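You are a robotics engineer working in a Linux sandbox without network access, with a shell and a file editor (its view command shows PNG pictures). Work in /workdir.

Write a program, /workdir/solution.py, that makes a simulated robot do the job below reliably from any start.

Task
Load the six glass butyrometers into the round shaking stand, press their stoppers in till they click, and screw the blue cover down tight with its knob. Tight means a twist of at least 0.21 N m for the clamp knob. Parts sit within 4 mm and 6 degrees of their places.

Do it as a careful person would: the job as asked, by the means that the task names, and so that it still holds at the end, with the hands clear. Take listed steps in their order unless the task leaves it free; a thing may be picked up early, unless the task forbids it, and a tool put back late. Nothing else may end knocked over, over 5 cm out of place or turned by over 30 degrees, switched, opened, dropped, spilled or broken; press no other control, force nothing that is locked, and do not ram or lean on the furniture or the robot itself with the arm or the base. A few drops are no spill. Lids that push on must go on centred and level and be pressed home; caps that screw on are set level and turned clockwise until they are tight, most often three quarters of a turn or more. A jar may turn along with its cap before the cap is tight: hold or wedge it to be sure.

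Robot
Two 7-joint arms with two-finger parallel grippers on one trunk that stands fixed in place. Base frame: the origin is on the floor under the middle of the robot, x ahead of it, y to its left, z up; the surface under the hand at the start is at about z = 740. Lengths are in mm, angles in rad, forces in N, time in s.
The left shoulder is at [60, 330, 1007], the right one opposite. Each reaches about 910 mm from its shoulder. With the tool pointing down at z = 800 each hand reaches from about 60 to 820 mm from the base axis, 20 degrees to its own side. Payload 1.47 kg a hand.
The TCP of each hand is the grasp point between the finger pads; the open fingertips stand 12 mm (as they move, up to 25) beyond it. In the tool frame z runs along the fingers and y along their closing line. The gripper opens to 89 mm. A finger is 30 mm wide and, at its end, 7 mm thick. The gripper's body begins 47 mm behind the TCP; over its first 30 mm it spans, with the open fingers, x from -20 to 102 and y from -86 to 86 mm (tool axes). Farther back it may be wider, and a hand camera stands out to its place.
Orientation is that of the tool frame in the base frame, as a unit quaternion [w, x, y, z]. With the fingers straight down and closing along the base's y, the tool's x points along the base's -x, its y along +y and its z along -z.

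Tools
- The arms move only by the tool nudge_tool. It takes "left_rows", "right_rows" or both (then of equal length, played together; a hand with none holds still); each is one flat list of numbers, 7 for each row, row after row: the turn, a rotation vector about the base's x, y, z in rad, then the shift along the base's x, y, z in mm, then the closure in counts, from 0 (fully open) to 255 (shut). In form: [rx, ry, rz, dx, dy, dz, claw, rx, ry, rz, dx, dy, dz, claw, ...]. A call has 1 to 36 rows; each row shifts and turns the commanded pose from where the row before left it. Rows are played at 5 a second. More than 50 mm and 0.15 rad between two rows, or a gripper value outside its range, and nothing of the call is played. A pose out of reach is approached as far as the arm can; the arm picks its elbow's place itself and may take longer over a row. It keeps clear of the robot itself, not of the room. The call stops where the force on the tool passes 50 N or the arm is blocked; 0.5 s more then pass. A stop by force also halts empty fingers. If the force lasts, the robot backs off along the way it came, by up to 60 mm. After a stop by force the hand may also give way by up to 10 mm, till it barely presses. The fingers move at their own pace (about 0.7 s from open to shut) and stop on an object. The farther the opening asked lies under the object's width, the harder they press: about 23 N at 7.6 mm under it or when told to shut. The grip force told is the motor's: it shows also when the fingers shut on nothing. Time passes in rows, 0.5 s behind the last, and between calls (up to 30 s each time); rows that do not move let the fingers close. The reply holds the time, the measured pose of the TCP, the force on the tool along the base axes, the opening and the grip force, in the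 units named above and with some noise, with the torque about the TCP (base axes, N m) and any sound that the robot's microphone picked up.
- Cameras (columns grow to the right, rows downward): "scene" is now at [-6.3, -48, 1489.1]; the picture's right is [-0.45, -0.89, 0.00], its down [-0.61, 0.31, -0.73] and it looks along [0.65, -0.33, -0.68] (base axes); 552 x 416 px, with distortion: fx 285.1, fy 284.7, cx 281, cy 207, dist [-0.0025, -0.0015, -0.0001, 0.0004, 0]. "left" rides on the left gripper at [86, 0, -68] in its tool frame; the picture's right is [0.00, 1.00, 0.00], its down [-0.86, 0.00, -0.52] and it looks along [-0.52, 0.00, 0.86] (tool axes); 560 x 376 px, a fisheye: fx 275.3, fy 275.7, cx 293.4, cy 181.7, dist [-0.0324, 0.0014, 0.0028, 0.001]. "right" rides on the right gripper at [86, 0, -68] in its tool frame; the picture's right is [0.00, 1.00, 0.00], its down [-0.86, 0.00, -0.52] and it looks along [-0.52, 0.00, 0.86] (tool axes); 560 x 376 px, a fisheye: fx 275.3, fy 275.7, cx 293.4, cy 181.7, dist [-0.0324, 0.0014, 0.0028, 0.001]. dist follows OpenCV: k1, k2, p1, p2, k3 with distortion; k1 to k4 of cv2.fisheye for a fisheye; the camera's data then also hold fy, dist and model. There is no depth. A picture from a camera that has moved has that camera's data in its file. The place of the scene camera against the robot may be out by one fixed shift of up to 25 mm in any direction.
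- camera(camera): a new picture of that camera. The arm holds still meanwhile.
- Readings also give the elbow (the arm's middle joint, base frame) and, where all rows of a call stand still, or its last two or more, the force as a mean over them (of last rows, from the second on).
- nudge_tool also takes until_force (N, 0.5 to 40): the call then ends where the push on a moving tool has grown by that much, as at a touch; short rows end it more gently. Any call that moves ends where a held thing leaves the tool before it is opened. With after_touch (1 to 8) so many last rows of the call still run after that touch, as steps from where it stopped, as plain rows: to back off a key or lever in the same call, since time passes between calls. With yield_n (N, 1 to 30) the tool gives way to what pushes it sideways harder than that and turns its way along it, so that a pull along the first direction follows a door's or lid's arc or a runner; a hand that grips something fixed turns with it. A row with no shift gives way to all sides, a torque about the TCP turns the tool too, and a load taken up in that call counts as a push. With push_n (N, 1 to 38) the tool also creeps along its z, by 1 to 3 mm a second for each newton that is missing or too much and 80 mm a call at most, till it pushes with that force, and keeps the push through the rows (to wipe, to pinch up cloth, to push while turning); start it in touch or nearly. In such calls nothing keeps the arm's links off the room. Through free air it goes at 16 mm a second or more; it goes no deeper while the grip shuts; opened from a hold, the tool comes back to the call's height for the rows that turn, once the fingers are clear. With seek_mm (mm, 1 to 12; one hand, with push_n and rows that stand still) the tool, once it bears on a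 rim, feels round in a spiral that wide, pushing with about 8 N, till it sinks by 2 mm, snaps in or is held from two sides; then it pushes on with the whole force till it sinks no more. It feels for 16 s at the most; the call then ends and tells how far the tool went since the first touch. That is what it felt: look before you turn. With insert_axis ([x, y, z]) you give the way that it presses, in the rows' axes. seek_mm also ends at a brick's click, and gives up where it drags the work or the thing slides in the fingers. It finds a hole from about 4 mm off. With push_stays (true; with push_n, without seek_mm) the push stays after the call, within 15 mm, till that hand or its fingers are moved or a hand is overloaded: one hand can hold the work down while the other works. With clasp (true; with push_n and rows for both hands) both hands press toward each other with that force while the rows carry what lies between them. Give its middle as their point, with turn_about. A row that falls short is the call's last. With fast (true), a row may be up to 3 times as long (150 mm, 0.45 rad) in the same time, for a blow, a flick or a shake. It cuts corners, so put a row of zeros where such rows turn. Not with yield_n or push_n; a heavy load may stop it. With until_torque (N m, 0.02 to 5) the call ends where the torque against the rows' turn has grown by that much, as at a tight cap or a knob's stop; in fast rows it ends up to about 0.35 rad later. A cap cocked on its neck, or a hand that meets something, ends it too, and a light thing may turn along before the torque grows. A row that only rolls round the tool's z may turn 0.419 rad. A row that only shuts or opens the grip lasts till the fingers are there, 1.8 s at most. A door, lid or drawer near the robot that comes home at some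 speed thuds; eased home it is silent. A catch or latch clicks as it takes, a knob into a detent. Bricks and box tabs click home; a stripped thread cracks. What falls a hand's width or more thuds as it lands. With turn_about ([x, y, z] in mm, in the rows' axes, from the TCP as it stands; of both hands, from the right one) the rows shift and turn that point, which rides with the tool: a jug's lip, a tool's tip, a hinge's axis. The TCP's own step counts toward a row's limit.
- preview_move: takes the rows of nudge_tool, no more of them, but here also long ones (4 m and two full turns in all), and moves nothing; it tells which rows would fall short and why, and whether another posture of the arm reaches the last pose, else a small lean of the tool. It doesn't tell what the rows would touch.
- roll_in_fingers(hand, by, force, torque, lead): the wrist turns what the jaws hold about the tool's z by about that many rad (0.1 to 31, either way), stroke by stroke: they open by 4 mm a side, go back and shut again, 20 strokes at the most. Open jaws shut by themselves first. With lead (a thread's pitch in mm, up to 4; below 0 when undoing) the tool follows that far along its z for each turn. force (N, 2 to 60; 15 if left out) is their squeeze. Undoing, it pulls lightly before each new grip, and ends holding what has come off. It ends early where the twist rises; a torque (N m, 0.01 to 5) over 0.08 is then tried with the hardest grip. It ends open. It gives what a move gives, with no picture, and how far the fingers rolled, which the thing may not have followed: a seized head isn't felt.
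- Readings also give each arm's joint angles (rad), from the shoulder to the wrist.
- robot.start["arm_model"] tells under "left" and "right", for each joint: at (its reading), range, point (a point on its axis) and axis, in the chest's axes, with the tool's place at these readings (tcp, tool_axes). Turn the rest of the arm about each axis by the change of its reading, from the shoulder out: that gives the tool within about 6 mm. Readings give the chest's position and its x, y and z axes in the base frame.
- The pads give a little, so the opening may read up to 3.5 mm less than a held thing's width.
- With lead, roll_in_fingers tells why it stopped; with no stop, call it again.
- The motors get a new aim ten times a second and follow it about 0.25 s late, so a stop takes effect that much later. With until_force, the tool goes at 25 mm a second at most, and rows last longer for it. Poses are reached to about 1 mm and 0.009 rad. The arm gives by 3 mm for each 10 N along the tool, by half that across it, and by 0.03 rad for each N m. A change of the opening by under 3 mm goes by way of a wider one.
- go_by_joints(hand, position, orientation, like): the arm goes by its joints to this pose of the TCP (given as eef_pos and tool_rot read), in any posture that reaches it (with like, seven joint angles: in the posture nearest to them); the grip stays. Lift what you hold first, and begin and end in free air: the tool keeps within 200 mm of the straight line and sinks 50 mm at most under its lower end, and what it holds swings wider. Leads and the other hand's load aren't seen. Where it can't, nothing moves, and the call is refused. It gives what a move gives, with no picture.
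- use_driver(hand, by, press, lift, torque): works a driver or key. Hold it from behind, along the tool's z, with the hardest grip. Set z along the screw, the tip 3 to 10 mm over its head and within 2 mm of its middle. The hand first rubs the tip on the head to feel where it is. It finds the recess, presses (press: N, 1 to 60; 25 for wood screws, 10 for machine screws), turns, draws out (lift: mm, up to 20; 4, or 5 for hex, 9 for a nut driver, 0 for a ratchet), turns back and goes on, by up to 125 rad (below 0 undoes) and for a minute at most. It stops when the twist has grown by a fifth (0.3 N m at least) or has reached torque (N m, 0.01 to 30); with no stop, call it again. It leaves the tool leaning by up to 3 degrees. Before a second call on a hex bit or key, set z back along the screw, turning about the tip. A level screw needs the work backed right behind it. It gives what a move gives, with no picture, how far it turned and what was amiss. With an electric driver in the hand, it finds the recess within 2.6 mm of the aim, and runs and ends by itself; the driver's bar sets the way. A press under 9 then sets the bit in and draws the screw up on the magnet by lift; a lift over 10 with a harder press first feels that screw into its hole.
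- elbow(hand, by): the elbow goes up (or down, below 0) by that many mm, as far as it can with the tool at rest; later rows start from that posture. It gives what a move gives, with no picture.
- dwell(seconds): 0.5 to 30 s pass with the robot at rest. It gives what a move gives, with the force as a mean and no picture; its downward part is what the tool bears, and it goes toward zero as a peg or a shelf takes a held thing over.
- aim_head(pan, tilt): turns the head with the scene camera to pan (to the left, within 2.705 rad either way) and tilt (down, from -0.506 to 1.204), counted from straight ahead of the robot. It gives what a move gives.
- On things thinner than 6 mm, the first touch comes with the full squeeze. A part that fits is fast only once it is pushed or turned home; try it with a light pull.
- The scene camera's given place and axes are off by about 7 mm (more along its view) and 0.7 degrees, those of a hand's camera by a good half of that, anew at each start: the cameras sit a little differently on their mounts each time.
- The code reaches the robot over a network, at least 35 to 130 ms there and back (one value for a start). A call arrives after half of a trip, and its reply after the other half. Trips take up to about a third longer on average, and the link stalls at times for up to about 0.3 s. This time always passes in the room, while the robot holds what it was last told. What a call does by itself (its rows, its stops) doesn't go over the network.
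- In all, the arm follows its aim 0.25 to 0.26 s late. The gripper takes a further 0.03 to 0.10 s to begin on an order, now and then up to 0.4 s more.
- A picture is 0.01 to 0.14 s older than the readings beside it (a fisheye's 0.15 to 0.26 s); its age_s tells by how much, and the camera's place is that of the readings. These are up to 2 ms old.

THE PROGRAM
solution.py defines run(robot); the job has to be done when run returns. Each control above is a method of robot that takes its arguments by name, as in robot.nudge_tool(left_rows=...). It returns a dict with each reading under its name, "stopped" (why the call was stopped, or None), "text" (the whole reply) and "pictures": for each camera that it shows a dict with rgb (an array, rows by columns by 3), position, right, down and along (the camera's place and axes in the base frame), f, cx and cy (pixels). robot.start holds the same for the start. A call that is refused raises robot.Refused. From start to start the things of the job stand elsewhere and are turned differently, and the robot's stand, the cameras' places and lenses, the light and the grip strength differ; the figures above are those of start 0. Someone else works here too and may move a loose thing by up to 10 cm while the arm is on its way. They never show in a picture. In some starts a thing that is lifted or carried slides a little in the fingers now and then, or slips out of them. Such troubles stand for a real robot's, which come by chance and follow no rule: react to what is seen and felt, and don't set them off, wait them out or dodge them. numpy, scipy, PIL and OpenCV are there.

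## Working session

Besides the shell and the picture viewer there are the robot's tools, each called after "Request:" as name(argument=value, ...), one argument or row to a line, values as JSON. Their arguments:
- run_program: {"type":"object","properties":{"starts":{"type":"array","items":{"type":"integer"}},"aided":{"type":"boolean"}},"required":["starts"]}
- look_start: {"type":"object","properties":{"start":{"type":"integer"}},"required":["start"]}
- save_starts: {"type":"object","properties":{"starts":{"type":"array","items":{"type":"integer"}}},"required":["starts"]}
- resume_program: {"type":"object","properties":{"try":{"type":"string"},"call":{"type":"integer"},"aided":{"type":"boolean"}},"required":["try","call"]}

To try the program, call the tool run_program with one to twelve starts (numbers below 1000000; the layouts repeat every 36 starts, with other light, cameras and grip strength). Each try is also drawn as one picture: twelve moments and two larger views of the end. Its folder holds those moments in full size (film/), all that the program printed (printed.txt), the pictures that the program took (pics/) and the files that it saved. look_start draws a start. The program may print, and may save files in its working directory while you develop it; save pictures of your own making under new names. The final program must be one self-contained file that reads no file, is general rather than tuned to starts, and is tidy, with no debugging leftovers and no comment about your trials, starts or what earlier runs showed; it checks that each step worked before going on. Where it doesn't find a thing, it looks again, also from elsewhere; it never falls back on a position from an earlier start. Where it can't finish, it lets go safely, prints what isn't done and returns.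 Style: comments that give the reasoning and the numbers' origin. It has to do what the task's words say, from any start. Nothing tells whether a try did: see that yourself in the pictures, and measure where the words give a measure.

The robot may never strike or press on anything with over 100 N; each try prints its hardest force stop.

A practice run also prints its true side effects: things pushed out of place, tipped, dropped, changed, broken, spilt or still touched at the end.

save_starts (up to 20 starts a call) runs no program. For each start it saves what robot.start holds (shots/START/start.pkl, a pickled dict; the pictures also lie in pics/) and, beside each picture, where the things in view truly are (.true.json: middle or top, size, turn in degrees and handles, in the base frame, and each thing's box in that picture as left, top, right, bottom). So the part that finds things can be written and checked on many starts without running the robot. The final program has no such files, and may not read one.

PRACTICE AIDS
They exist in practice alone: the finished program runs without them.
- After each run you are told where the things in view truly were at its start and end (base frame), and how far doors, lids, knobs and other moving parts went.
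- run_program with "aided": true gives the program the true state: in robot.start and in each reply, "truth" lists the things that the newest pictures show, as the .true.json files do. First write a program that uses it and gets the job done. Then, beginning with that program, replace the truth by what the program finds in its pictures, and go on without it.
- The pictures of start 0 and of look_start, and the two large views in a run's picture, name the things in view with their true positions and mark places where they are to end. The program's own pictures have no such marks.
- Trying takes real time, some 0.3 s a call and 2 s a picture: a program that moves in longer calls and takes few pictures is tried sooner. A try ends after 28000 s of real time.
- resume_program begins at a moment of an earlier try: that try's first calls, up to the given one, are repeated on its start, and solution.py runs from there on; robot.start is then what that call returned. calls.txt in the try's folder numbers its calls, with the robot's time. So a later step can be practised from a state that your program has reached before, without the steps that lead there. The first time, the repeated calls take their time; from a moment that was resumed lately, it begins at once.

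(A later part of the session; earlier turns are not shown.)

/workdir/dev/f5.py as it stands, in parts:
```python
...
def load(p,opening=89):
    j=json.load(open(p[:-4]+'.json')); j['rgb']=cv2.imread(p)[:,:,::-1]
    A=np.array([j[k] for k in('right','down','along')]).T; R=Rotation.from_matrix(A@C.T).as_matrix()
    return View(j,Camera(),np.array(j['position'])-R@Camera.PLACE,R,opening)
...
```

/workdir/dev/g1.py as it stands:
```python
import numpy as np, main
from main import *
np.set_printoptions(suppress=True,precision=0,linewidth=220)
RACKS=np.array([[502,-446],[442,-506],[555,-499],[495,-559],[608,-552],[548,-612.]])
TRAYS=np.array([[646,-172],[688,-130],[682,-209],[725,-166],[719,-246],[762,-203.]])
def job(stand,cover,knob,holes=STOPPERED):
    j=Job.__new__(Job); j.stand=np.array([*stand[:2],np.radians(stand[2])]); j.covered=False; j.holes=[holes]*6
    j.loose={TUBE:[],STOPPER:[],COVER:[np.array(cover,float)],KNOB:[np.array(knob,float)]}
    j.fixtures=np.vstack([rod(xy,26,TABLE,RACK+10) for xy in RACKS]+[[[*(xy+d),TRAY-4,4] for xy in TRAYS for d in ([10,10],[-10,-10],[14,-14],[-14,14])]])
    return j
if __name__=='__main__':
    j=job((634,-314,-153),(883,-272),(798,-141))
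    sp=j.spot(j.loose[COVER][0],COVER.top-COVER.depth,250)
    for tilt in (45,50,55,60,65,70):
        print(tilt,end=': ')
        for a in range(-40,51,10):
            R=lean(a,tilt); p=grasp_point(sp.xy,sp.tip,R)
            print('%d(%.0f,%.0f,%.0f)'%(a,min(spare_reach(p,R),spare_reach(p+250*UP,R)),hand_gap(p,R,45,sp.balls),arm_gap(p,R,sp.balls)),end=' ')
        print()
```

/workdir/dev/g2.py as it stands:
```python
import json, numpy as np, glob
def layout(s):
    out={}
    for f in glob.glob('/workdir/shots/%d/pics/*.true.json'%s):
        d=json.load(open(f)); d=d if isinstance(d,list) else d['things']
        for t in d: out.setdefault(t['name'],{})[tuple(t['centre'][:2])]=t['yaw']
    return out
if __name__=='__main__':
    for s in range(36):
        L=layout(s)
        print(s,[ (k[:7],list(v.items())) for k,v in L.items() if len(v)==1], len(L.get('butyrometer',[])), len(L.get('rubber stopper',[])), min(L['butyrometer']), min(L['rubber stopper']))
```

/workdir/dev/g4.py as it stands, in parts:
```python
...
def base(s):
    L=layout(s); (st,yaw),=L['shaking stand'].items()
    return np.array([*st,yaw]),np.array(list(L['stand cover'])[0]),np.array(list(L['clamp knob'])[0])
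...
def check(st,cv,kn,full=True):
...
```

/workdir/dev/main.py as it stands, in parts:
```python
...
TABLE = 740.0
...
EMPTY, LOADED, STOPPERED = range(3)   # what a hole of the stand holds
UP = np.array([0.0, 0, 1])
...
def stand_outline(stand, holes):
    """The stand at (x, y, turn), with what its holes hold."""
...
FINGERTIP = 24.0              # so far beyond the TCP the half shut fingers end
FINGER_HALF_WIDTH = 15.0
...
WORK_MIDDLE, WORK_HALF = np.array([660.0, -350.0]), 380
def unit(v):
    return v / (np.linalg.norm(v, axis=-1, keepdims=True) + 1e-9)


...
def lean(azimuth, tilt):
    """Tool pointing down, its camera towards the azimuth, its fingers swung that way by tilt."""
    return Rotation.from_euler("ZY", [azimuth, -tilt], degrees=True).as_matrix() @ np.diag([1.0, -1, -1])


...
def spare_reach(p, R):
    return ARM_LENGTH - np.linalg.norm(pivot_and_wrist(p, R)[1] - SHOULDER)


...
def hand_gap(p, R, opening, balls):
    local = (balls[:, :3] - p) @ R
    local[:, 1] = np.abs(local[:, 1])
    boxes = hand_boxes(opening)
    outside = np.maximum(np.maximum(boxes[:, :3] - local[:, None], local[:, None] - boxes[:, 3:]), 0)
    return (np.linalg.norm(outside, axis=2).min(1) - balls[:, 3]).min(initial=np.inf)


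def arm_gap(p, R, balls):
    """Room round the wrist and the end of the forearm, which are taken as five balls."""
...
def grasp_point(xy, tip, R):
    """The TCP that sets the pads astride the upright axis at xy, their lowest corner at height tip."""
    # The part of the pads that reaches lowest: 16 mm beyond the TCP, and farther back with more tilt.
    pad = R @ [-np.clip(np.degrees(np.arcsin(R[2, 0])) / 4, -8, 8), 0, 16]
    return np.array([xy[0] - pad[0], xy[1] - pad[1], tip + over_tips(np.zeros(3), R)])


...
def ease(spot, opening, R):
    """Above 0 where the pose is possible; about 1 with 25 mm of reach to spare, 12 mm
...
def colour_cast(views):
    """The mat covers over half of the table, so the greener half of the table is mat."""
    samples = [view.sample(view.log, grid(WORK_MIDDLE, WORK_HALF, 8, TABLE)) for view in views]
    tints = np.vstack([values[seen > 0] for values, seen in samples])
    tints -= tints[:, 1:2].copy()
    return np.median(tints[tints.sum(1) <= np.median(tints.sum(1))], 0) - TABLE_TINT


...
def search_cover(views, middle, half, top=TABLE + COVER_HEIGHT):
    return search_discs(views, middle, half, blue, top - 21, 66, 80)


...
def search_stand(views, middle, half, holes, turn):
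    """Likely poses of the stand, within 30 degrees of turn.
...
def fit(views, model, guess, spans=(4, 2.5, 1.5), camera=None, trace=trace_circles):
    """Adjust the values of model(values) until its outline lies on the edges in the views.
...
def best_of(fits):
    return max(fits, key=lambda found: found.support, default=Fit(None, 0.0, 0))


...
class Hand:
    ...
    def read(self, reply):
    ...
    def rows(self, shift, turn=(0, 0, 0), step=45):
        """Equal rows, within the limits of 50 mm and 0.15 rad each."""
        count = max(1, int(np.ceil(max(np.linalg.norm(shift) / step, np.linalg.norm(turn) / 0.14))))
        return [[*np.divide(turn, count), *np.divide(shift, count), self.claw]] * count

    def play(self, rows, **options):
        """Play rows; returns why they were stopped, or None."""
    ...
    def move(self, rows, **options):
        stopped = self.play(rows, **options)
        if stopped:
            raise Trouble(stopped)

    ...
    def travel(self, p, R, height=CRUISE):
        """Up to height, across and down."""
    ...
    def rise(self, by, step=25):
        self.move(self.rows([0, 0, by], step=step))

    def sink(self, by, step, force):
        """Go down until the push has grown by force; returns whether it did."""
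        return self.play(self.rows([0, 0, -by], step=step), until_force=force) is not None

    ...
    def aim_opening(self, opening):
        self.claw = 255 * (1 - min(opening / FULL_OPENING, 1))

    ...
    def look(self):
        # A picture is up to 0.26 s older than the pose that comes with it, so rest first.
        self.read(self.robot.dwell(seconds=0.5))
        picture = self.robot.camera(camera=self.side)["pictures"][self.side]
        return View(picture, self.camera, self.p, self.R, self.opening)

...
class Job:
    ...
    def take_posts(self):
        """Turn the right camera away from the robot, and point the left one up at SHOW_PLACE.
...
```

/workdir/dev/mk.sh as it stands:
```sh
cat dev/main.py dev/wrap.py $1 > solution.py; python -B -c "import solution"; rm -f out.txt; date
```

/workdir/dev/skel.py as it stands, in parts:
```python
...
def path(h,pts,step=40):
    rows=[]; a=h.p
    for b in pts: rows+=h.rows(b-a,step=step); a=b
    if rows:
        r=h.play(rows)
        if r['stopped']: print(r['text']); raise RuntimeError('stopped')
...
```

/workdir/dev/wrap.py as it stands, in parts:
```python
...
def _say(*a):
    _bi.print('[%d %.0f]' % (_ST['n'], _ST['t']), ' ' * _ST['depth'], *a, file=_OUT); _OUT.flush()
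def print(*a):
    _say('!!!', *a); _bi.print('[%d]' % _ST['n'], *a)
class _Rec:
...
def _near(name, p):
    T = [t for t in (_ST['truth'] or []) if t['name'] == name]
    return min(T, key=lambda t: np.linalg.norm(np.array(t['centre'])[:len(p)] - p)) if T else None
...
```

```bash
cd /workdir/dev; cp main.py main_shift.py; cp main_v7.py main.py; cat > x16.py <<'E'


def run(robot):
    r = _Rec(robot); job = Job(r); hand = job.hand
    job.take_posts()
    def truth():
        hand.look(); t = _near('stand cover', np.array([880., -270])); return np.array(t['centre'][:2], float), t['yaw'], t['tilt']
    cover = np.array([t for t in robot.start['truth'] if t['name'] == 'stand cover'][0]['centre'][:2], float)
    for force, opening, tilt, way in ((2, 0, 45, (0, 40)), (5, 0, 45, (0, -30)), (10, 0, 45, (0, 30)), (5, 30, 45, (10, -30)), (5, 0, 55, (-30, 10))):
        R = lean(-10, tilt); xy = cover + 52 * unit(np.array([-1, 0.3]))
        tip = np.array([-FINGER_HALF_WIDTH, 0, FINGERTIP])
        hand.aim_opening(opening)
        hand.travel(np.array([*xy, TABLE + 30]) - R @ tip, R)
        cover = truth()[0]
        touched = hand.sink(30, 1.5, force); p0 = hand.p
        _say('touch', touched, hand.p + R @ tip, _LOG[-1][2]['right_force'])
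        for k in range(4):
            hand.play(hand.rows(np.array([*way, 0]) / 4, step=3)); _say('   ', hand.p - p0, _LOG[-1][2]['right_force'])
        hand.rise(30)
        new = truth(); _say(force, opening, tilt, way, 'moved', new[0] - cover, new[1:]); cover = new[0]
    hand.rise(200)
E
cd ..; sh dev/mk.sh dev/x16.py; cd dev; cat > g6.py <<'E'
import pickle,sys,g4
from g4 import *
def wide(az,tilts_by):
    def best(spots,opening,tilts):
        T=tilts_by[opening]
        E=np.array([[[ease(sp,opening,lean(a,t)) for a in az] for sp in spots] for t in T]); k=E.max(2).min(1).argmax()
        if E[k].max(1).min()<0.6 or (az[E[k].argmax(1)]<-80).any(): print('    ',opening,spots[0].xy,spots[-1].xy,'tilt',T[k],az[E[k].argmax(1)],np.round(100*E[k].max(1)))
        return E[k].max(1).min()
    return best
g4.best=wide(np.arange(-120,61,10),{32:range(5,56,5),33:range(0,56,5),45:range(10,61,5),48:[20]})
for s,(st,cv,kn),o in pickle.load(open(f'/tmp/g4_stand.pkl','rb')):
    if min(o['tube'],o['stopper'])<0: print(s,st,cv,{k:round(float(v),2) for k,v in o.items()},'\n  ->',{k:round(float(v),2) for k,v in check(st,cv,kn).items()},flush=True)
E
export OMP_NUM_THREADS=1 OPENBLAS_NUM_THREADS=1; time python g6.py
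```

```text
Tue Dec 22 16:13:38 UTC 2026
     32 [ 555. -499.] [ 807. -470.] tilt 55 [-120   40] [148.  82.]
     32 [ 502. -446.] [ 772. -387.] tilt 55 [-120  -60] [148. 145.]
     32 [ 442. -506.] [ 718. -459.] tilt 40 [-120  -60] [148. 143.]
     48 [ 903. -175.] [ 903. -175.] tilt 20 [10] [-309.]
5 [ 766. -439. -157.] [ 823. -291.] {'tube': -1.04, 'stopper': 1.24, 'cover': 1.48, 'knob': 1.31, 'lean': 20.0} 
  -> {'tube': 0.82, 'stopper': 1.24, 'cover': 1.48, 'knob': -3.09, 'lean': 20.0}
     32 [ 502. -446.] [ 712. -299.] tilt 50 [-120  -60] [148. 144.]
     32 [ 555. -499.] [ 665. -277.] tilt 55 [-100  -50] [148. 145.]
     32 [ 608. -552.] [ 717. -351.] tilt 55 [-90  60] [148. 143.]
     32 [ 442. -506.] [ 622. -307.] tilt 55 [-120   10] [148. 145.]
     32 [ 495. -559.] [ 674. -380.] tilt 55 [-120   60] [148. 145.]
     32 [ 548. -612.] [ 627. -358.] tilt 55 [-120   30] [148. 143.]
     33 [ 719. -246.] [ 717. -351.] tilt 55 [-90  60] [-118.  143.]
     45 [ 861. -286.] [ 669. -329.] tilt 60 [-50 -90] [ 69. 148.]
10 [ 669. -329. -145.] [ 861. -286.] {'tube': 1.26, 'stopper': -1.33, 'cover': 0.69, 'knob': 1.48, 'lean': 0.0} 
  -> {'tube': 1.43, 'stopper': -1.18, 'cover': 0.69, 'knob': 1.42, 'lean': 0.0}
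     32 [ 502. -446.] [ 687. -283.] tilt 55 [-110  -80] [148. 144.]
     32 [ 555. -499.] [ 638. -267.] tilt 55 [-90 -50] [148. 145.]
     32 [ 608. -552.] [ 698. -334.] tilt 10 [-110  -30] [148. 144.]
     32 [ 442. -506.] [ 599. -302.] tilt 55 [-120   10] [148. 145.]
     32 [ 495. -559.] [ 659. -369.] tilt 55 [-120   40] [148. 145.]
     32 [ 548. -612.] [ 610. -353.] tilt 55 [-120   40] [148. 143.]
     33 [ 719. -246.] [ 698. -334.] tilt 55 [-80  60] [38. 94.]
     33 [ 688. -130.] [ 599. -302.] tilt 45 [ -70 -100] [148. 146.]
     45 [ 856. -289.] [ 648. -318.] tilt 60 [-50 -90] [ 55. 148.]
21 [ 648. -318. -138.] [ 856. -289.] {'tube': 1.35, 'stopper': -1.05, 'cover': 0.55, 'knob': 1.41, 'lean': 0.0} 
  -> {'tube': 1.43, 'stopper': 0.38, 'cover': 0.55, 'knob': 0.79, 'lean': 0.0}
     32 [ 502. -446.] [ 635. -254.] tilt 20 [-120  -90] [148. 148.]
     32 [ 555. -499.] [ 681. -279.] tilt 5 [-120   10] [148. 146.]
     32 [ 442. -506.] [ 682. -331.] tilt 10 [-120  -40] [148. 144.]
     32 [ 495. -559.] [ 592. -333.] tilt 55 [-120   60] [148. 146.]
     32 [ 548. -612.] [ 637. -358.] tilt 40 [-120   10] [148. 143.]
     33 [ 719. -246.] [ 681. -279.] tilt 55 [-80 -80] [ 31. 146.]
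     45 [ 848. -290.] [ 636. -306.] tilt 60 [-50 -90] [-102.  148.]
     48 [ 813. -148.] [ 813. -148.] tilt 20 [-30] [50.]
29 [ 636. -306. -149.] [ 848. -290.] {'tube': 1.42, 'stopper': -1.07, 'cover': -1.02, 'knob': 1.48, 'lean': 0.0} 
  -> {'tube': 1.43, 'stopper': 0.31, 'cover': -1.02, 'knob': 0.5, 'lean': 0.0}
     32 [ 502. -446.] [ 657. -260.] tilt 50 [-120  -80] [148. 148.]
     32 [ 555. -499.] [ 697. -293.] tilt 10 [-120   10] [148. 144.]
     32 [ 442. -506.] [ 688. -344.] tilt 10 [-120  -50] [148. 144.]
     32 [ 495. -559.] [ 599. -329.] tilt 55 [-120   50] [148. 146.]
     32 [ 548. -612.] [ 639. -362.] tilt 35 [-120    0] [148. 143.]
     33 [ 719. -246.] [ 697. -293.] tilt 55 [-90 -80] [-118.  146.]
     33 [ 682. -209.] [ 688. -344.] tilt 50 [-90  60] [109. 146.]
     45 [ 859. -284.] [ 648. -311.] tilt 60 [-50 -90] [ 45. 148.]
32 [ 648. -311. -160.] [ 859. -284.] {'tube': 1.4, 'stopper': -1.51, 'cover': 0.45, 'knob': 1.46, 'lean': 0.0} 
  -> {'tube': 1.43, 'stopper': -1.18, 'cover': 0.45, 'knob': 1.4, 'lean': 0.0}
     32 [ 555. -499.] [ 791. -430.] tilt 20 [-120  -10] [148.  37.]
     32 [ 502. -446.] [ 761. -472.] tilt 45 [-120   30] [148. 144.]
     32 [ 495. -559.] [ 710. -468.] tilt 50 [-120   20] [148. 144.]
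     32 [ 442. -506.] [ 688. -421.] tilt 55 [-120    0] [148. 143.]
34 [ 739. -425. -125.] [ 844. -296.] {'tube': -1.07, 'stopper': 1.45, 'cover': 1.48, 'knob': 1.48, 'lean': 20.0} 
  -> {'tube': 0.37, 'stopper': 1.45, 'cover': 1.48, 'knob': 1.01, 'lean': 20.0}
     32 [ 502. -446.] [ 731. -322.] tilt 15 [-120   20] [148. 126.]
     32 [ 608. -552.] [ 643. -303.] tilt 55 [-90 -10] [148. 146.]
     32 [ 495. -559.] [ 720. -372.] tilt 50 [-120   50] [148. 144.]
     32 [ 442. -506.] [ 632. -354.] tilt 55 [-120   50] [148. 146.]
     32 [ 548. -612.] [ 671. -388.] tilt 20 [-120   20] [148. 143.]
     33 [ 719. -246.] [ 731. -322.] tilt 55 [-70 -70] [-105.  145.]
0 [ 682. -338. -162.] [ 850. -271.] {'tube': 1.26, 'stopper': -1.06, 'cover': 1.01, 'knob': 1.48, 'lean': 0.0} 
  -> {'tube': 1.26, 'stopper': -1.05, 'cover': 1.01, 'knob': 1.48, 'lean': 0.0}
     32 [ 555. -499.] [ 795. -457.] tilt 25 [-120  -10] [ 148. -109.]
     32 [ 502. -446.] [ 729. -396.] tilt 55 [-120  -40] [148. 146.]
     32 [ 495. -559.] [ 693. -434.] tilt 50 [-120   20] [148. 145.]
     32 [ 442. -506.] [ 709. -483.] tilt 55 [-120   50] [148. 143.]
8 [ 744. -445. -133.] [ 866. -253.] {'tube': -1.09, 'stopper': 1.42, 'cover': 1.48, 'knob': 1.48, 'lean': 20.0} 
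  -> {'tube': -1.09, 'stopper': 1.42, 'cover': 1.48, 'knob': 1.48, 'lean': 20.0}
     32 [ 502. -446.] [ 694. -285.] tilt 10 [-120   40] [148. 144.]
     32 [ 555. -499.] [ 643. -280.] tilt 55 [-100  -30] [148. 145.]
     32 [ 608. -552.] [ 716. -332.] tilt 10 [-110  -10] [148. 141.]
     32 [ 442. -506.] [ 686. -374.] tilt 55 [-120   60] [148. 144.]
     32 [ 495. -559.] [ 613. -323.] tilt 55 [-120   30] [148. 145.]
     32 [ 548. -612.] [ 635. -370.] tilt 55 [-120   60] [148. 143.]
     33 [ 719. -246.] [ 716. -332.] tilt 55 [-70 -80] [-117.   70.]
     45 [ 883. -298.] [ 664. -327.] tilt 60 [-50 -90] [-103.  148.]
     48 [ 832. -103.] [ 832. -103.] tilt 20 [20] [23.]
16 [ 664. -327. -125.] [ 883. -298.] {'tube': 1.26, 'stopper': -1.19, 'cover': -1.03, 'knob': 1.48, 'lean': 0.0} 
  -> {'tube': 1.41, 'stopper': -1.17, 'cover': -1.03, 'knob': 0.23, 'lean': 0.0}
real	0m8.981s
user	0m8.935s
sys	0m0.044s
```

Request:
run_program(
  starts=[30],
  aided=true,
)

```text
start 30: the program ran to its end; ended at 163 s after 84 calls; force stops 0; side effects: none; picture: runs/051_start30/film.png
truly, at the start (base frame, mm): shaking stand middle [660.0, -394.0, 865.0], turned -153.0 degrees; butyrometer middle [502.0, -446.0, 841.0], turned -135.0 degrees; butyrometer middle [442.0, -506.0, 841.0], turned -135.0 degrees; butyrometer middle [555.0, -499.0, 841.0], turned -135.0 degrees; butyrometer middle [495.0, -559.0, 841.0], turned -135.0 degrees; butyrometer middle [608.0, -552.0, 841.0], turned -135.0 degrees; butyrometer middle [548.0, -612.0, 841.0], turned -135.0 degrees; stand cover middle [883.0, -273.0, 755.0], turned -129.0 degrees; rubber stopper middle [646.0, -172.0, 759.0], turned -135.0 degrees; rubber stopper middle [688.0, -130.0, 759.0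], turned -135.0 degrees; rubber stopper middle [682.0, -209.0, 759.0], turned -135.0 degrees; rubber stopper middle [725.0, -166.0, 759.0], turned -135.0 degrees; rubber stopper middle [719.0, -246.0, 759.0], turned -135.0 degrees; rubber stopper middle [762.0, -203.0, 759.0], turned -135.0 degrees; clamp knob middle [798.0, -141.0, 751.0], turned -132.0 degrees
truly, at the end (base frame, mm): shaking stand middle [660.0, -394.0, 865.0], turned -153.0 degrees; butyrometer middle [502.0, -446.0, 841.0], turned -135.0 degrees; butyrometer middle [442.0, -506.0, 841.0], turned -135.0 degrees; butyrometer middle [555.0, -499.0, 841.0], turned -135.0 degrees; butyrometer middle [495.0, -559.0, 841.0], turned -135.0 degrees; butyrometer middle [608.0, -552.0, 841.0], turned -135.0 degrees; butyrometer middle [548.0, -612.0, 841.0], turned -135.0 degrees; stand cover middle [887.0, -270.0, 755.0], turned -132.0 degrees; rubber stopper middle [646.0, -172.0, 759.0], turned -135.0 degrees; rubber stopper middle [688.0, -130.0, 759.0], turned -135.0 degrees; rubber stopper middle [682.0, -209.0, 759.0], turned -135.0 degrees; rubber stopper middle [725.0, -166.0, 759.0], turned -135.0 degrees; rubber stopper middle [719.0, -246.0, 759.0], turned -135.0 degrees; rubber stopper middle [762.0, -203.0, 759.0], turned -135.0 degrees; clamp knob middle [798.0, -141.0, 751.0], turned -132.0 degrees; leaflet middle [992.0, -503.0, 873.0], turned -148.0 degrees
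```

```bash
cd /workdir; cmp dev/main.py dev/main_v7.py && echo "main is v7"; cp dev/main.py solution.py; grep -v "take_posts" runs/051_start30/out.txt | cut -c1-200
```

```text
main is v7
[19 41]     > nudge_tool {'until_force': 2} | row 16: touch | [] F [0.4, 0.6, -0.3] z [826.8, -256.5, 777.1] 
[19 41]  touch True [ 833.1 -257.6  749.5] [0.4, 0.6, -0.3]
[20 42]      [-0.6 10.4 -0.5] [0.2, 0.5, 0.3]
[21 44]      [-0.7 19.6 -0.4] [-0.1, 0.2, -0.2]
[22 45]      [-0.6 30.1 -0.3] [0.4, 0.6, 0.2]
[23 46]      [ 0.4 39.3 -0.3] [-0.6, 0.3, 0.2]
[26 48]  2 0 45 (0, 40) moved [0. 2.] (-130.0, 0)
[34 68]     > nudge_tool {'until_force': 5} | row 18: touch | [] F [0.3, 0.0, 0.8] z [827.7, -255.9, 776.6] 
[34 68]  touch True [ 834. -257.  749.] [0.3, 0.0, 0.8]
[35 70]      [-0.7 -7.9  0.5] [0.7, 0.0, 0.9]
[36 71]      [  0.  -15.    0.4] [-0.1, 0.0, 0.7]
[37 73]      [ -0.5 -22.1   0.2] [0.1, 0.3, 1.9]
[38 74]      [ -0.2 -30.1   0.3] [-0.2, 0.0, 2.1]
[41 76]  5 0 45 (0, -30) moved [ 0. -3.] (-128.0, 0)
[48 98]     > nudge_tool {'until_force': 10} | row 20: touch | [] F [-0.2, 0.0, 1.3] z [827.5, -257.4, 776.7] 
[48 98]  touch True [ 833.8 -258.5  749.1] [-0.2, 0.0, 1.3]
[49 99]      [-1.2  7.3  0.2] [0.3, 0.1, 2.5]
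[50 100]      [-0.8 13.9 -0.1] [0.9, -1.3, 3.7]
[51 101]      [-1.  22.  -0.1] [-0.2, -0.1, 1.5]
[52 102]      [-0.8 29.8  0.1] [0.7, 0.0, 1.1]
[55 104]  10 0 45 (0, 30) moved [0. 9.] (-133.0, 0)
[62 125]     > nudge_tool {'until_force': 5} | row 18: touch | [] F [-0.7, 0.6, 0.7] z [827.6, -249.2, 777.3] 
[62 125]  touch True [ 833.9 -250.3  749.7] [-0.7, 0.6, 0.7]
[63 126]      [ 1.3 -7.9  0.1] [-0.5, -0.7, 0.8]
[64 128]      [  4.2 -14.7  -0.1] [-0.1, 0.6, 1.4]
[65 129]      [  6.8 -21.3   0. ] [-0.2, -0.6, 0.0]
[66 131]      [  9.  -29.9  -0.1] [-1.0, 0.9, 1.8]
[69 134]  5 30 45 (10, -30) moved [ 4. -5.] (-131.0, 0)
[76 154]     > nudge_tool {'until_force': 5} | row 19: touch | [] F [0.4, 0.6, 1.0] z [827.5, -252.7, 775.1] 
[76 154]  touch True [ 838.4 -254.6  749. ] [0.4, 0.6, 1.0]
[77 155]      [-8.1  2.   0. ] [-0.3, -0.7, 0.0]
[78 156]      [-15.2   4.5   0.2] [0.0, 0.2, -0.3]
[79 158]      [-22.4   7.7  -0.6] [0.5, 0.6, 0.4]
[80 159]      [-29.8   9.9  -0.4] [-0.8, 0.8, 0.2]
[83 161]  5 0 55 (-30, 10) moved [0. 0.] (-132.0, 0)
```

```bash
cd /workdir/dev; python - <<'E'
s=open('x16.py').read()
s=s.replace("((2, 0, 45, (0, 40)), (5, 0, 45, (0, -30)), (10, 0, 45, (0, 30)), (5, 30, 45, (10, -30)), (5, 0, 55, (-30, 10)))","((1.5, 0, 45, (0, 40)), (3, 0, 45, (0, -30)), (4, 0, 45, (0, 30)), (2.5, 30, 45, (10, -30)), (2.5, 0, 55, (-30, 10)))")
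s=s.replace("touched = hand.sink(30, 1.5, force); p0 = hand.p","touched = hand.sink(30, 1.5, 3); hand.move(hand.rows(-force * UP, step=1)); p0 = hand.p")
open('x16.py','w').write(s)
E
cd ..; sh dev/mk.sh dev/x16.py
```

```text
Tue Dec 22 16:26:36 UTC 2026
```

Request:
run_program(
  starts=[30],
  aided=true,
)

```text
start 30: the program ran to its end; ended at 162 s after 88 calls; force stops 0; side effects: none; picture: runs/052_start30/film.png
truly, at the start (base frame, mm): shaking stand middle [660.0, -394.0, 865.0], turned -153.0 degrees; butyrometer middle [502.0, -446.0, 841.0], turned -135.0 degrees; butyrometer middle [442.0, -506.0, 841.0], turned -135.0 degrees; butyrometer middle [555.0, -499.0, 841.0], turned -135.0 degrees; butyrometer middle [495.0, -559.0, 841.0], turned -135.0 degrees; butyrometer middle [608.0, -552.0, 841.0], turned -135.0 degrees; butyrometer middle [548.0, -612.0, 841.0], turned -135.0 degrees; stand cover middle [883.0, -273.0, 755.0], turned -129.0 degrees; rubber stopper middle [646.0, -172.0, 759.0], turned -135.0 degrees; rubber stopper middle [688.0, -130.0, 759.0], turned -135.0 degrees; rubber stopper middle [682.0, -209.0, 759.0], turned -135.0 degrees; rubber stopper middle [725.0, -166.0, 759.0], turned -135.0 degrees; rubber stopper middle [719.0, -246.0, 759.0], turned -135.0 degrees; rubber stopper middle [762.0, -203.0, 759.0], turned -135.0 degrees; clamp knob middle [798.0, -141.0, 751.0], turned -132.0 degrees
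truly, at the end (base frame, mm): shaking stand middle [660.0, -394.0, 865.0], turned -153.0 degrees; butyrometer middle [502.0, -446.0, 841.0], turned -135.0 degrees; butyrometer middle [442.0, -506.0, 841.0], turned -135.0 degrees; butyrometer middle [555.0, -499.0, 841.0], turned -135.0 degrees; butyrometer middle [495.0, -559.0, 841.0], turned -135.0 degrees; butyrometer middle [608.0, -552.0, 841.0], turned -135.0 degrees; butyrometer middle [548.0, -612.0, 841.0], turned -135.0 degrees; stand cover middle [868.0, -248.0, 755.0], turned -134.0 degrees; rubber stopper middle [646.0, -172.0, 759.0], turned -135.0 degrees; rubber stopper middle [688.0, -130.0, 759.0], turned -135.0 degrees; rubber stopper middle [682.0, -209.0, 759.0], turned -135.0 degrees; rubber stopper middle [725.0, -166.0, 759.0], turned -135.0 degrees; rubber stopper middle [719.0, -246.0, 759.0], turned -135.0 degrees; rubber stopper middle [762.0, -203.0, 759.0], turned -135.0 degrees; clamp knob middle [798.0, -141.0, 751.0], turned -132.0 degrees; pump cap middle [993.0, -4.0, 780.0], turned -135.0 degrees
```

```bash
cd /workdir; cp dev/main.py solution.py; grep -v "take_posts" runs/052_start30/out.txt | cut -c1-200
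```

```text
[19 41]     > nudge_tool {'until_force': 3} | row 18: touch | [] F [-0.1, -0.5, -0.1] z [827.0, -256.9, 776.6] 
[20 42]  touch True [ 833.3 -258.   749. ] [-0.8, -0.9, 3.2]
[21 43]      [0.1 9.5 0.2] [-0.7, -1.6, 4.1]
[22 44]      [-0.5 19.5  0.4] [1.1, -0.6, 4.1]
[23 46]      [ 0.  29.5  0.2] [0.3, -1.8, 4.9]
[24 47]      [-0.7 39.1  0.3] [-0.6, -1.5, 6.1]
[27 49]  1.5 0 45 (0, 40) moved [-2. 24.] (-139.0, 0)
[34 68]     > nudge_tool {'until_force': 3} | row 17: touch | [] F [0.2, -0.3, 0.0] z [825.4, -233.9, 776.8] 
[35 70]  touch True [ 831.6 -235.   749.1] [0.3, -0.5, 5.1]
[36 71]      [ 0.6 -5.5  0.1] [0.5, 1.2, 3.6]
[37 72]      [  0.3 -13.6   0. ] [0.4, 1.8, 4.2]
[38 73]      [  0.1 -20.5  -0.2] [0.4, 0.8, 3.9]
[39 74]      [  0.3 -28.5   0. ] [0.7, 0.7, 4.9]
[42 77]  3 0 45 (0, -30) moved [  1. -17.] (-132.0, 0)
[49 97]     > nudge_tool {'until_force': 3} | row 17: touch | [] F [0.2, 0.3, 0.8] z [826.1, -250.5, 776.9] 
[50 98]  touch True [ 833.3 -251.5  749.1] [-2.3, -0.1, 5.2]
[51 100]      [0.4 5.4 0.1] [0.5, -1.4, 6.5]
[52 101]      [-0.3 14.5  0. ] [0.3, -2.4, 5.8]
[53 102]      [-0.2 22.   0. ] [0.3, -1.5, 6.1]
[54 103]      [-0.2 28.9  0. ] [0.0, -2.7, 5.8]
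[57 105]  4 0 45 (0, 30) moved [ 0. 22.] (-139.0, 0)
[64 124]     > nudge_tool {'until_force': 3} | row 16: touch | [] F [0.6, 0.5, 0.5] z [825.2, -228.4, 777.1] 
[65 125]  touch True [ 831.5 -229.5  749.4] [-0.6, -0.4, 2.4]
[66 127]      [ 2.5 -5.7  0. ] [-1.5, 1.5, 4.5]
[67 128]      [  4.8 -13.8   0.1] [0.1, 1.3, 4.5]
[68 129]      [  7.7 -21.4   0.1] [-0.1, 0.7, 4.1]
[69 130]      [ 10.4 -29.8   0.1] [-0.2, 1.0, 4.9]
[72 132]  2.5 30 45 (10, -30) moved [ 10. -13.] (-134.0, 0)
[79 152]     > nudge_tool {'until_force': 3} | row 18: touch | [] F [-0.6, -0.4, 1.0] z [832.5, -239.3, 775.1] 
[80 153]  touch True [ 843.7 -241.1  748.9] [-0.1, -0.6, 2.5]
[81 154]      [-7.7  1.6  0. ] [0.3, -1.3, 3.5]
[82 155]      [-15.1   4.1   0.2] [0.7, -1.1, 3.5]
[83 156]      [-22.6   6.9   0.2] [1.5, -1.0, 2.7]
[84 158]      [-30.4   9.7  -0.1] [1.1, -0.9, 4.4]
[87 160]  2.5 0 55 (-30, 10) moved [-24.   9.] (-134.0, 0)
```

```bash
cd /workdir/dev; export OMP_NUM_THREADS=1 OPENBLAS_NUM_THREADS=1; cat > g7.py <<'E'
from f5 import *
from g4 import base
import re
for run in sorted(glob.glob('/workdir/runs/0*_start*')):
    t=open(run+'/printed.txt').read() if os.path.exists(run+'/printed.txt') else ''
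    if not re.search("views of the stand don't agree|not where it was",t): continue
    s=int(run.split('start')[1]); st,cv,kn=base(s%36)
    P=[p for p in sorted(glob.glob(run+'/pics/*right.png')) if '/000_' not in p]
    V=[load(p) for p in P]; S=[i for i,v in enumerate(V) if np.linalg.norm(v.p-[560,-350,1130])<5]
    if len(S)<2: continue
    v=V[S[1]]; cam=v.camera; cam.cast=colour_cast([v])
    g=search_stand([v],WORK_MIDDLE,WORK_HALF,[EMPTY]*6,0)[:3]
    f=best_of(fit([v],lambda x:stand_outline(x,[EMPTY]*6),x) for x in g)
    c=search_cover([v],WORK_MIDDLE,WORK_HALF)[:2]; c=min(c,key=lambda p:np.linalg.norm(p-cv)) if c else cv*np.nan
    print(os.path.basename(run),'stand',st[:2],'->',None if f.values is None else f.values[:2].round(),'%.2f'%f.support,'cover',cv,'->',c.round(),flush=True)
E
timeout 500 python g7.py
```

```text
034_start58 stand [ 707. -418.] -> [890. -45.] 0.33 cover [ 828. -280.] -> [ 728. -436.]
036_start122 stand [ 711. -432.] -> [ 716. -432.] 0.78 cover [ 861. -284.] -> [ 940. -244.]
036_start123 stand [ 655. -370.] -> [ 636. -416.] 0.83 cover [ 862. -269.] -> [ 862. -268.]
047_start133 stand [ 713. -417.] -> [ 683. -369.] 0.65 cover [ 842. -275.] -> [ 842. -268.]
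047_start135 stand [ 675. -413.] -> [ 701. -454.] 0.43 cover [ 847. -293.] -> [ 834. -294.]
047_start138 stand [ 660. -394.] -> [ 633. -312.] 0.42 cover [ 883. -273.] -> [ 886. -270.]
047_start142 stand [ 671. -410.] -> [ 668. -342.] 0.44 cover [ 844. -296.] -> [ 852. -294.]
050_start138 stand [ 660. -394.] -> [ 633. -312.] 0.43 cover [ 883. -273.] -> [ 886. -268.]
```

```bash
cd /workdir/dev; export OMP_NUM_THREADS=1 OPENBLAS_NUM_THREADS=1; cat > g6.py <<'E'
import pickle,sys,g4
from g4 import *
old=g4.best
def best(spots,opening,tilts):
    if opening in (45,48): return 1
    e=old(spots,opening,range(5,46,5) if opening==32 else tilts)
    if e>0.5: return e
    az=np.arange(-100,61,5); T=np.arange(0,61,2.5)
    E=np.array([[[ease(sp,opening,lean(a,t)) for a in az] for sp in spots] for t in T]); k=E.max(2).min(1).argmax()
    i=E[k].max(1).argmin(); R=lean(az[E[k,i].argmax()],T[k]); sp=spots[i]; p=grasp_point(sp.xy,sp.tip,R)
    print('    ',opening,'coarse %.2f'%e,spots[0].xy,spots[-1].xy,'tilt',T[k],az[E[k].argmax(1)],np.round(100*E[k].max(1)),'reach %.0f hand %.1f arm %.0f'%(min(spare_reach(p,R),spare_reach(p+sp.rise*UP,R)),hand_gap(p,R,opening,sp.balls),arm_gap(p,R,sp.balls)))
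    return E[k].max(1).min()
g4.best=best
for s,(st,cv,kn),o in pickle.load(open(f'/tmp/g4_stand.pkl','rb')):
    if min(o['tube'],o['stopper'])<0.5: print(s,st,cv); check(st,cv,kn)
E
time python g6.py
```

```text
5 [ 766. -439. -157.] [ 823. -291.]
     32 coarse -1.04 [ 555. -499.] [ 807. -470.] tilt 57.5 [-60  45] [143. 134.] reach 32 hand 11.8 arm 39
7 [ 735. -399. -109.] [ 900. -317.]
10 [ 669. -329. -145.] [ 861. -286.]
     33 coarse -1.33 [ 719. -246.] [ 717. -351.] tilt 55.0 [-90  60] [-118.  143.] reach -4 hand -2.2 arm 81
21 [ 648. -318. -138.] [ 856. -289.]
     33 coarse -1.05 [ 719. -246.] [ 698. -334.] tilt 55.0 [-80  60] [38. 94.] reach 32 hand 1.0 arm 76
23 [ 714. -433. -141.] [ 854. -281.]
29 [ 636. -306. -149.] [ 848. -290.]
     33 coarse -1.07 [ 719. -246.] [ 681. -279.] tilt 60.0 [-80 -85] [ 38. 147.] reach 26 hand 1.3 arm 66
32 [ 648. -311. -160.] [ 859. -284.]
     33 coarse -1.51 [ 719. -246.] [ 697. -293.] tilt 60.0 [-85 -75] [-111.  146.] reach 6 hand -1.4 arm 68
34 [ 739. -425. -125.] [ 844. -296.]
     32 coarse 0.37 [ 555. -499.] [ 791. -430.] tilt 60.0 [-60 -75] [126.  46.] reach 14 hand 2.7 arm 101
0 [ 682. -338. -162.] [ 850. -271.]
     33 coarse -1.06 [ 719. -246.] [ 731. -322.] tilt 57.5 [-65 -75] [ 37. 146.] reach 86 hand 0.6 arm 73
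7 [ 726. -411. -109.] [ 900. -317.]
8 [ 744. -445. -133.] [ 866. -253.]
     32 coarse -1.09 [ 555. -499.] [ 795. -457.] tilt 22.5 [-100  -15] [148.  36.] reach 8 hand 1.8 arm 79
12 [ 710. -472. -150.] [ 849. -273.]
13 [ 753. -408. -150.] [ 857. -255.]
     32 coarse 0.39 [ 555. -499.] [ 798. -434.] tilt 60.0 [-60  50] [126. 131.] reach 294 hand 10.3 arm 87
15 [ 711. -353. -121.] [ 862. -269.]
     33 coarse 0.46 [ 719. -246.] [ 763. -354.] tilt 57.5 [-75 -80] [105.  74.] reach 11 hand 9.0 arm 121
16 [ 664. -327. -125.] [ 883. -298.]
     33 coarse -1.19 [ 719. -246.] [ 716. -332.] tilt 60.0 [-70 -85] [-103.  132.] reach 65 hand -0.4 arm 66
18 [ 701. -345. -140.] [ 852. -309.]
     33 coarse 0.43 [ 719. -246.] [ 750. -363.] tilt 55.0 [-85  60] [ 65. 110.] reach 14 hand 4.8 arm 78
20 [ 705. -347. -136.] [ 864. -245.]
     33 coarse 0.47 [ 719. -246.] [ 755. -361.] tilt 57.5 [-80  60] [83. 90.] reach 29 hand 6.0 arm 71
25 [ 663. -338. -127.] [ 842. -275.]
     33 coarse 0.45 [ 719. -246.] [ 715. -344.] tilt 57.5 [-70 -85] [ 86. 104.] reach 67 hand 5.9 arm 71
27 [ 748. -449. -161.] [ 847. -293.]
     32 coarse 0.39 [ 608. -552.] [ 797. -432.] tilt 57.5 [-60 -65] [143. 143.] reach 238 hand 13.2 arm 62
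34 [ 658. -334. -125.] [ 844. -296.]
     33 coarse 0.39 [ 719. -246.] [ 710. -338.] tilt 57.5 [-80 -85] [ 87. 121.] reach 29 hand 6.5 arm 71
real	0m22.074s
user	0m21.621s
sys	0m0.055s
```

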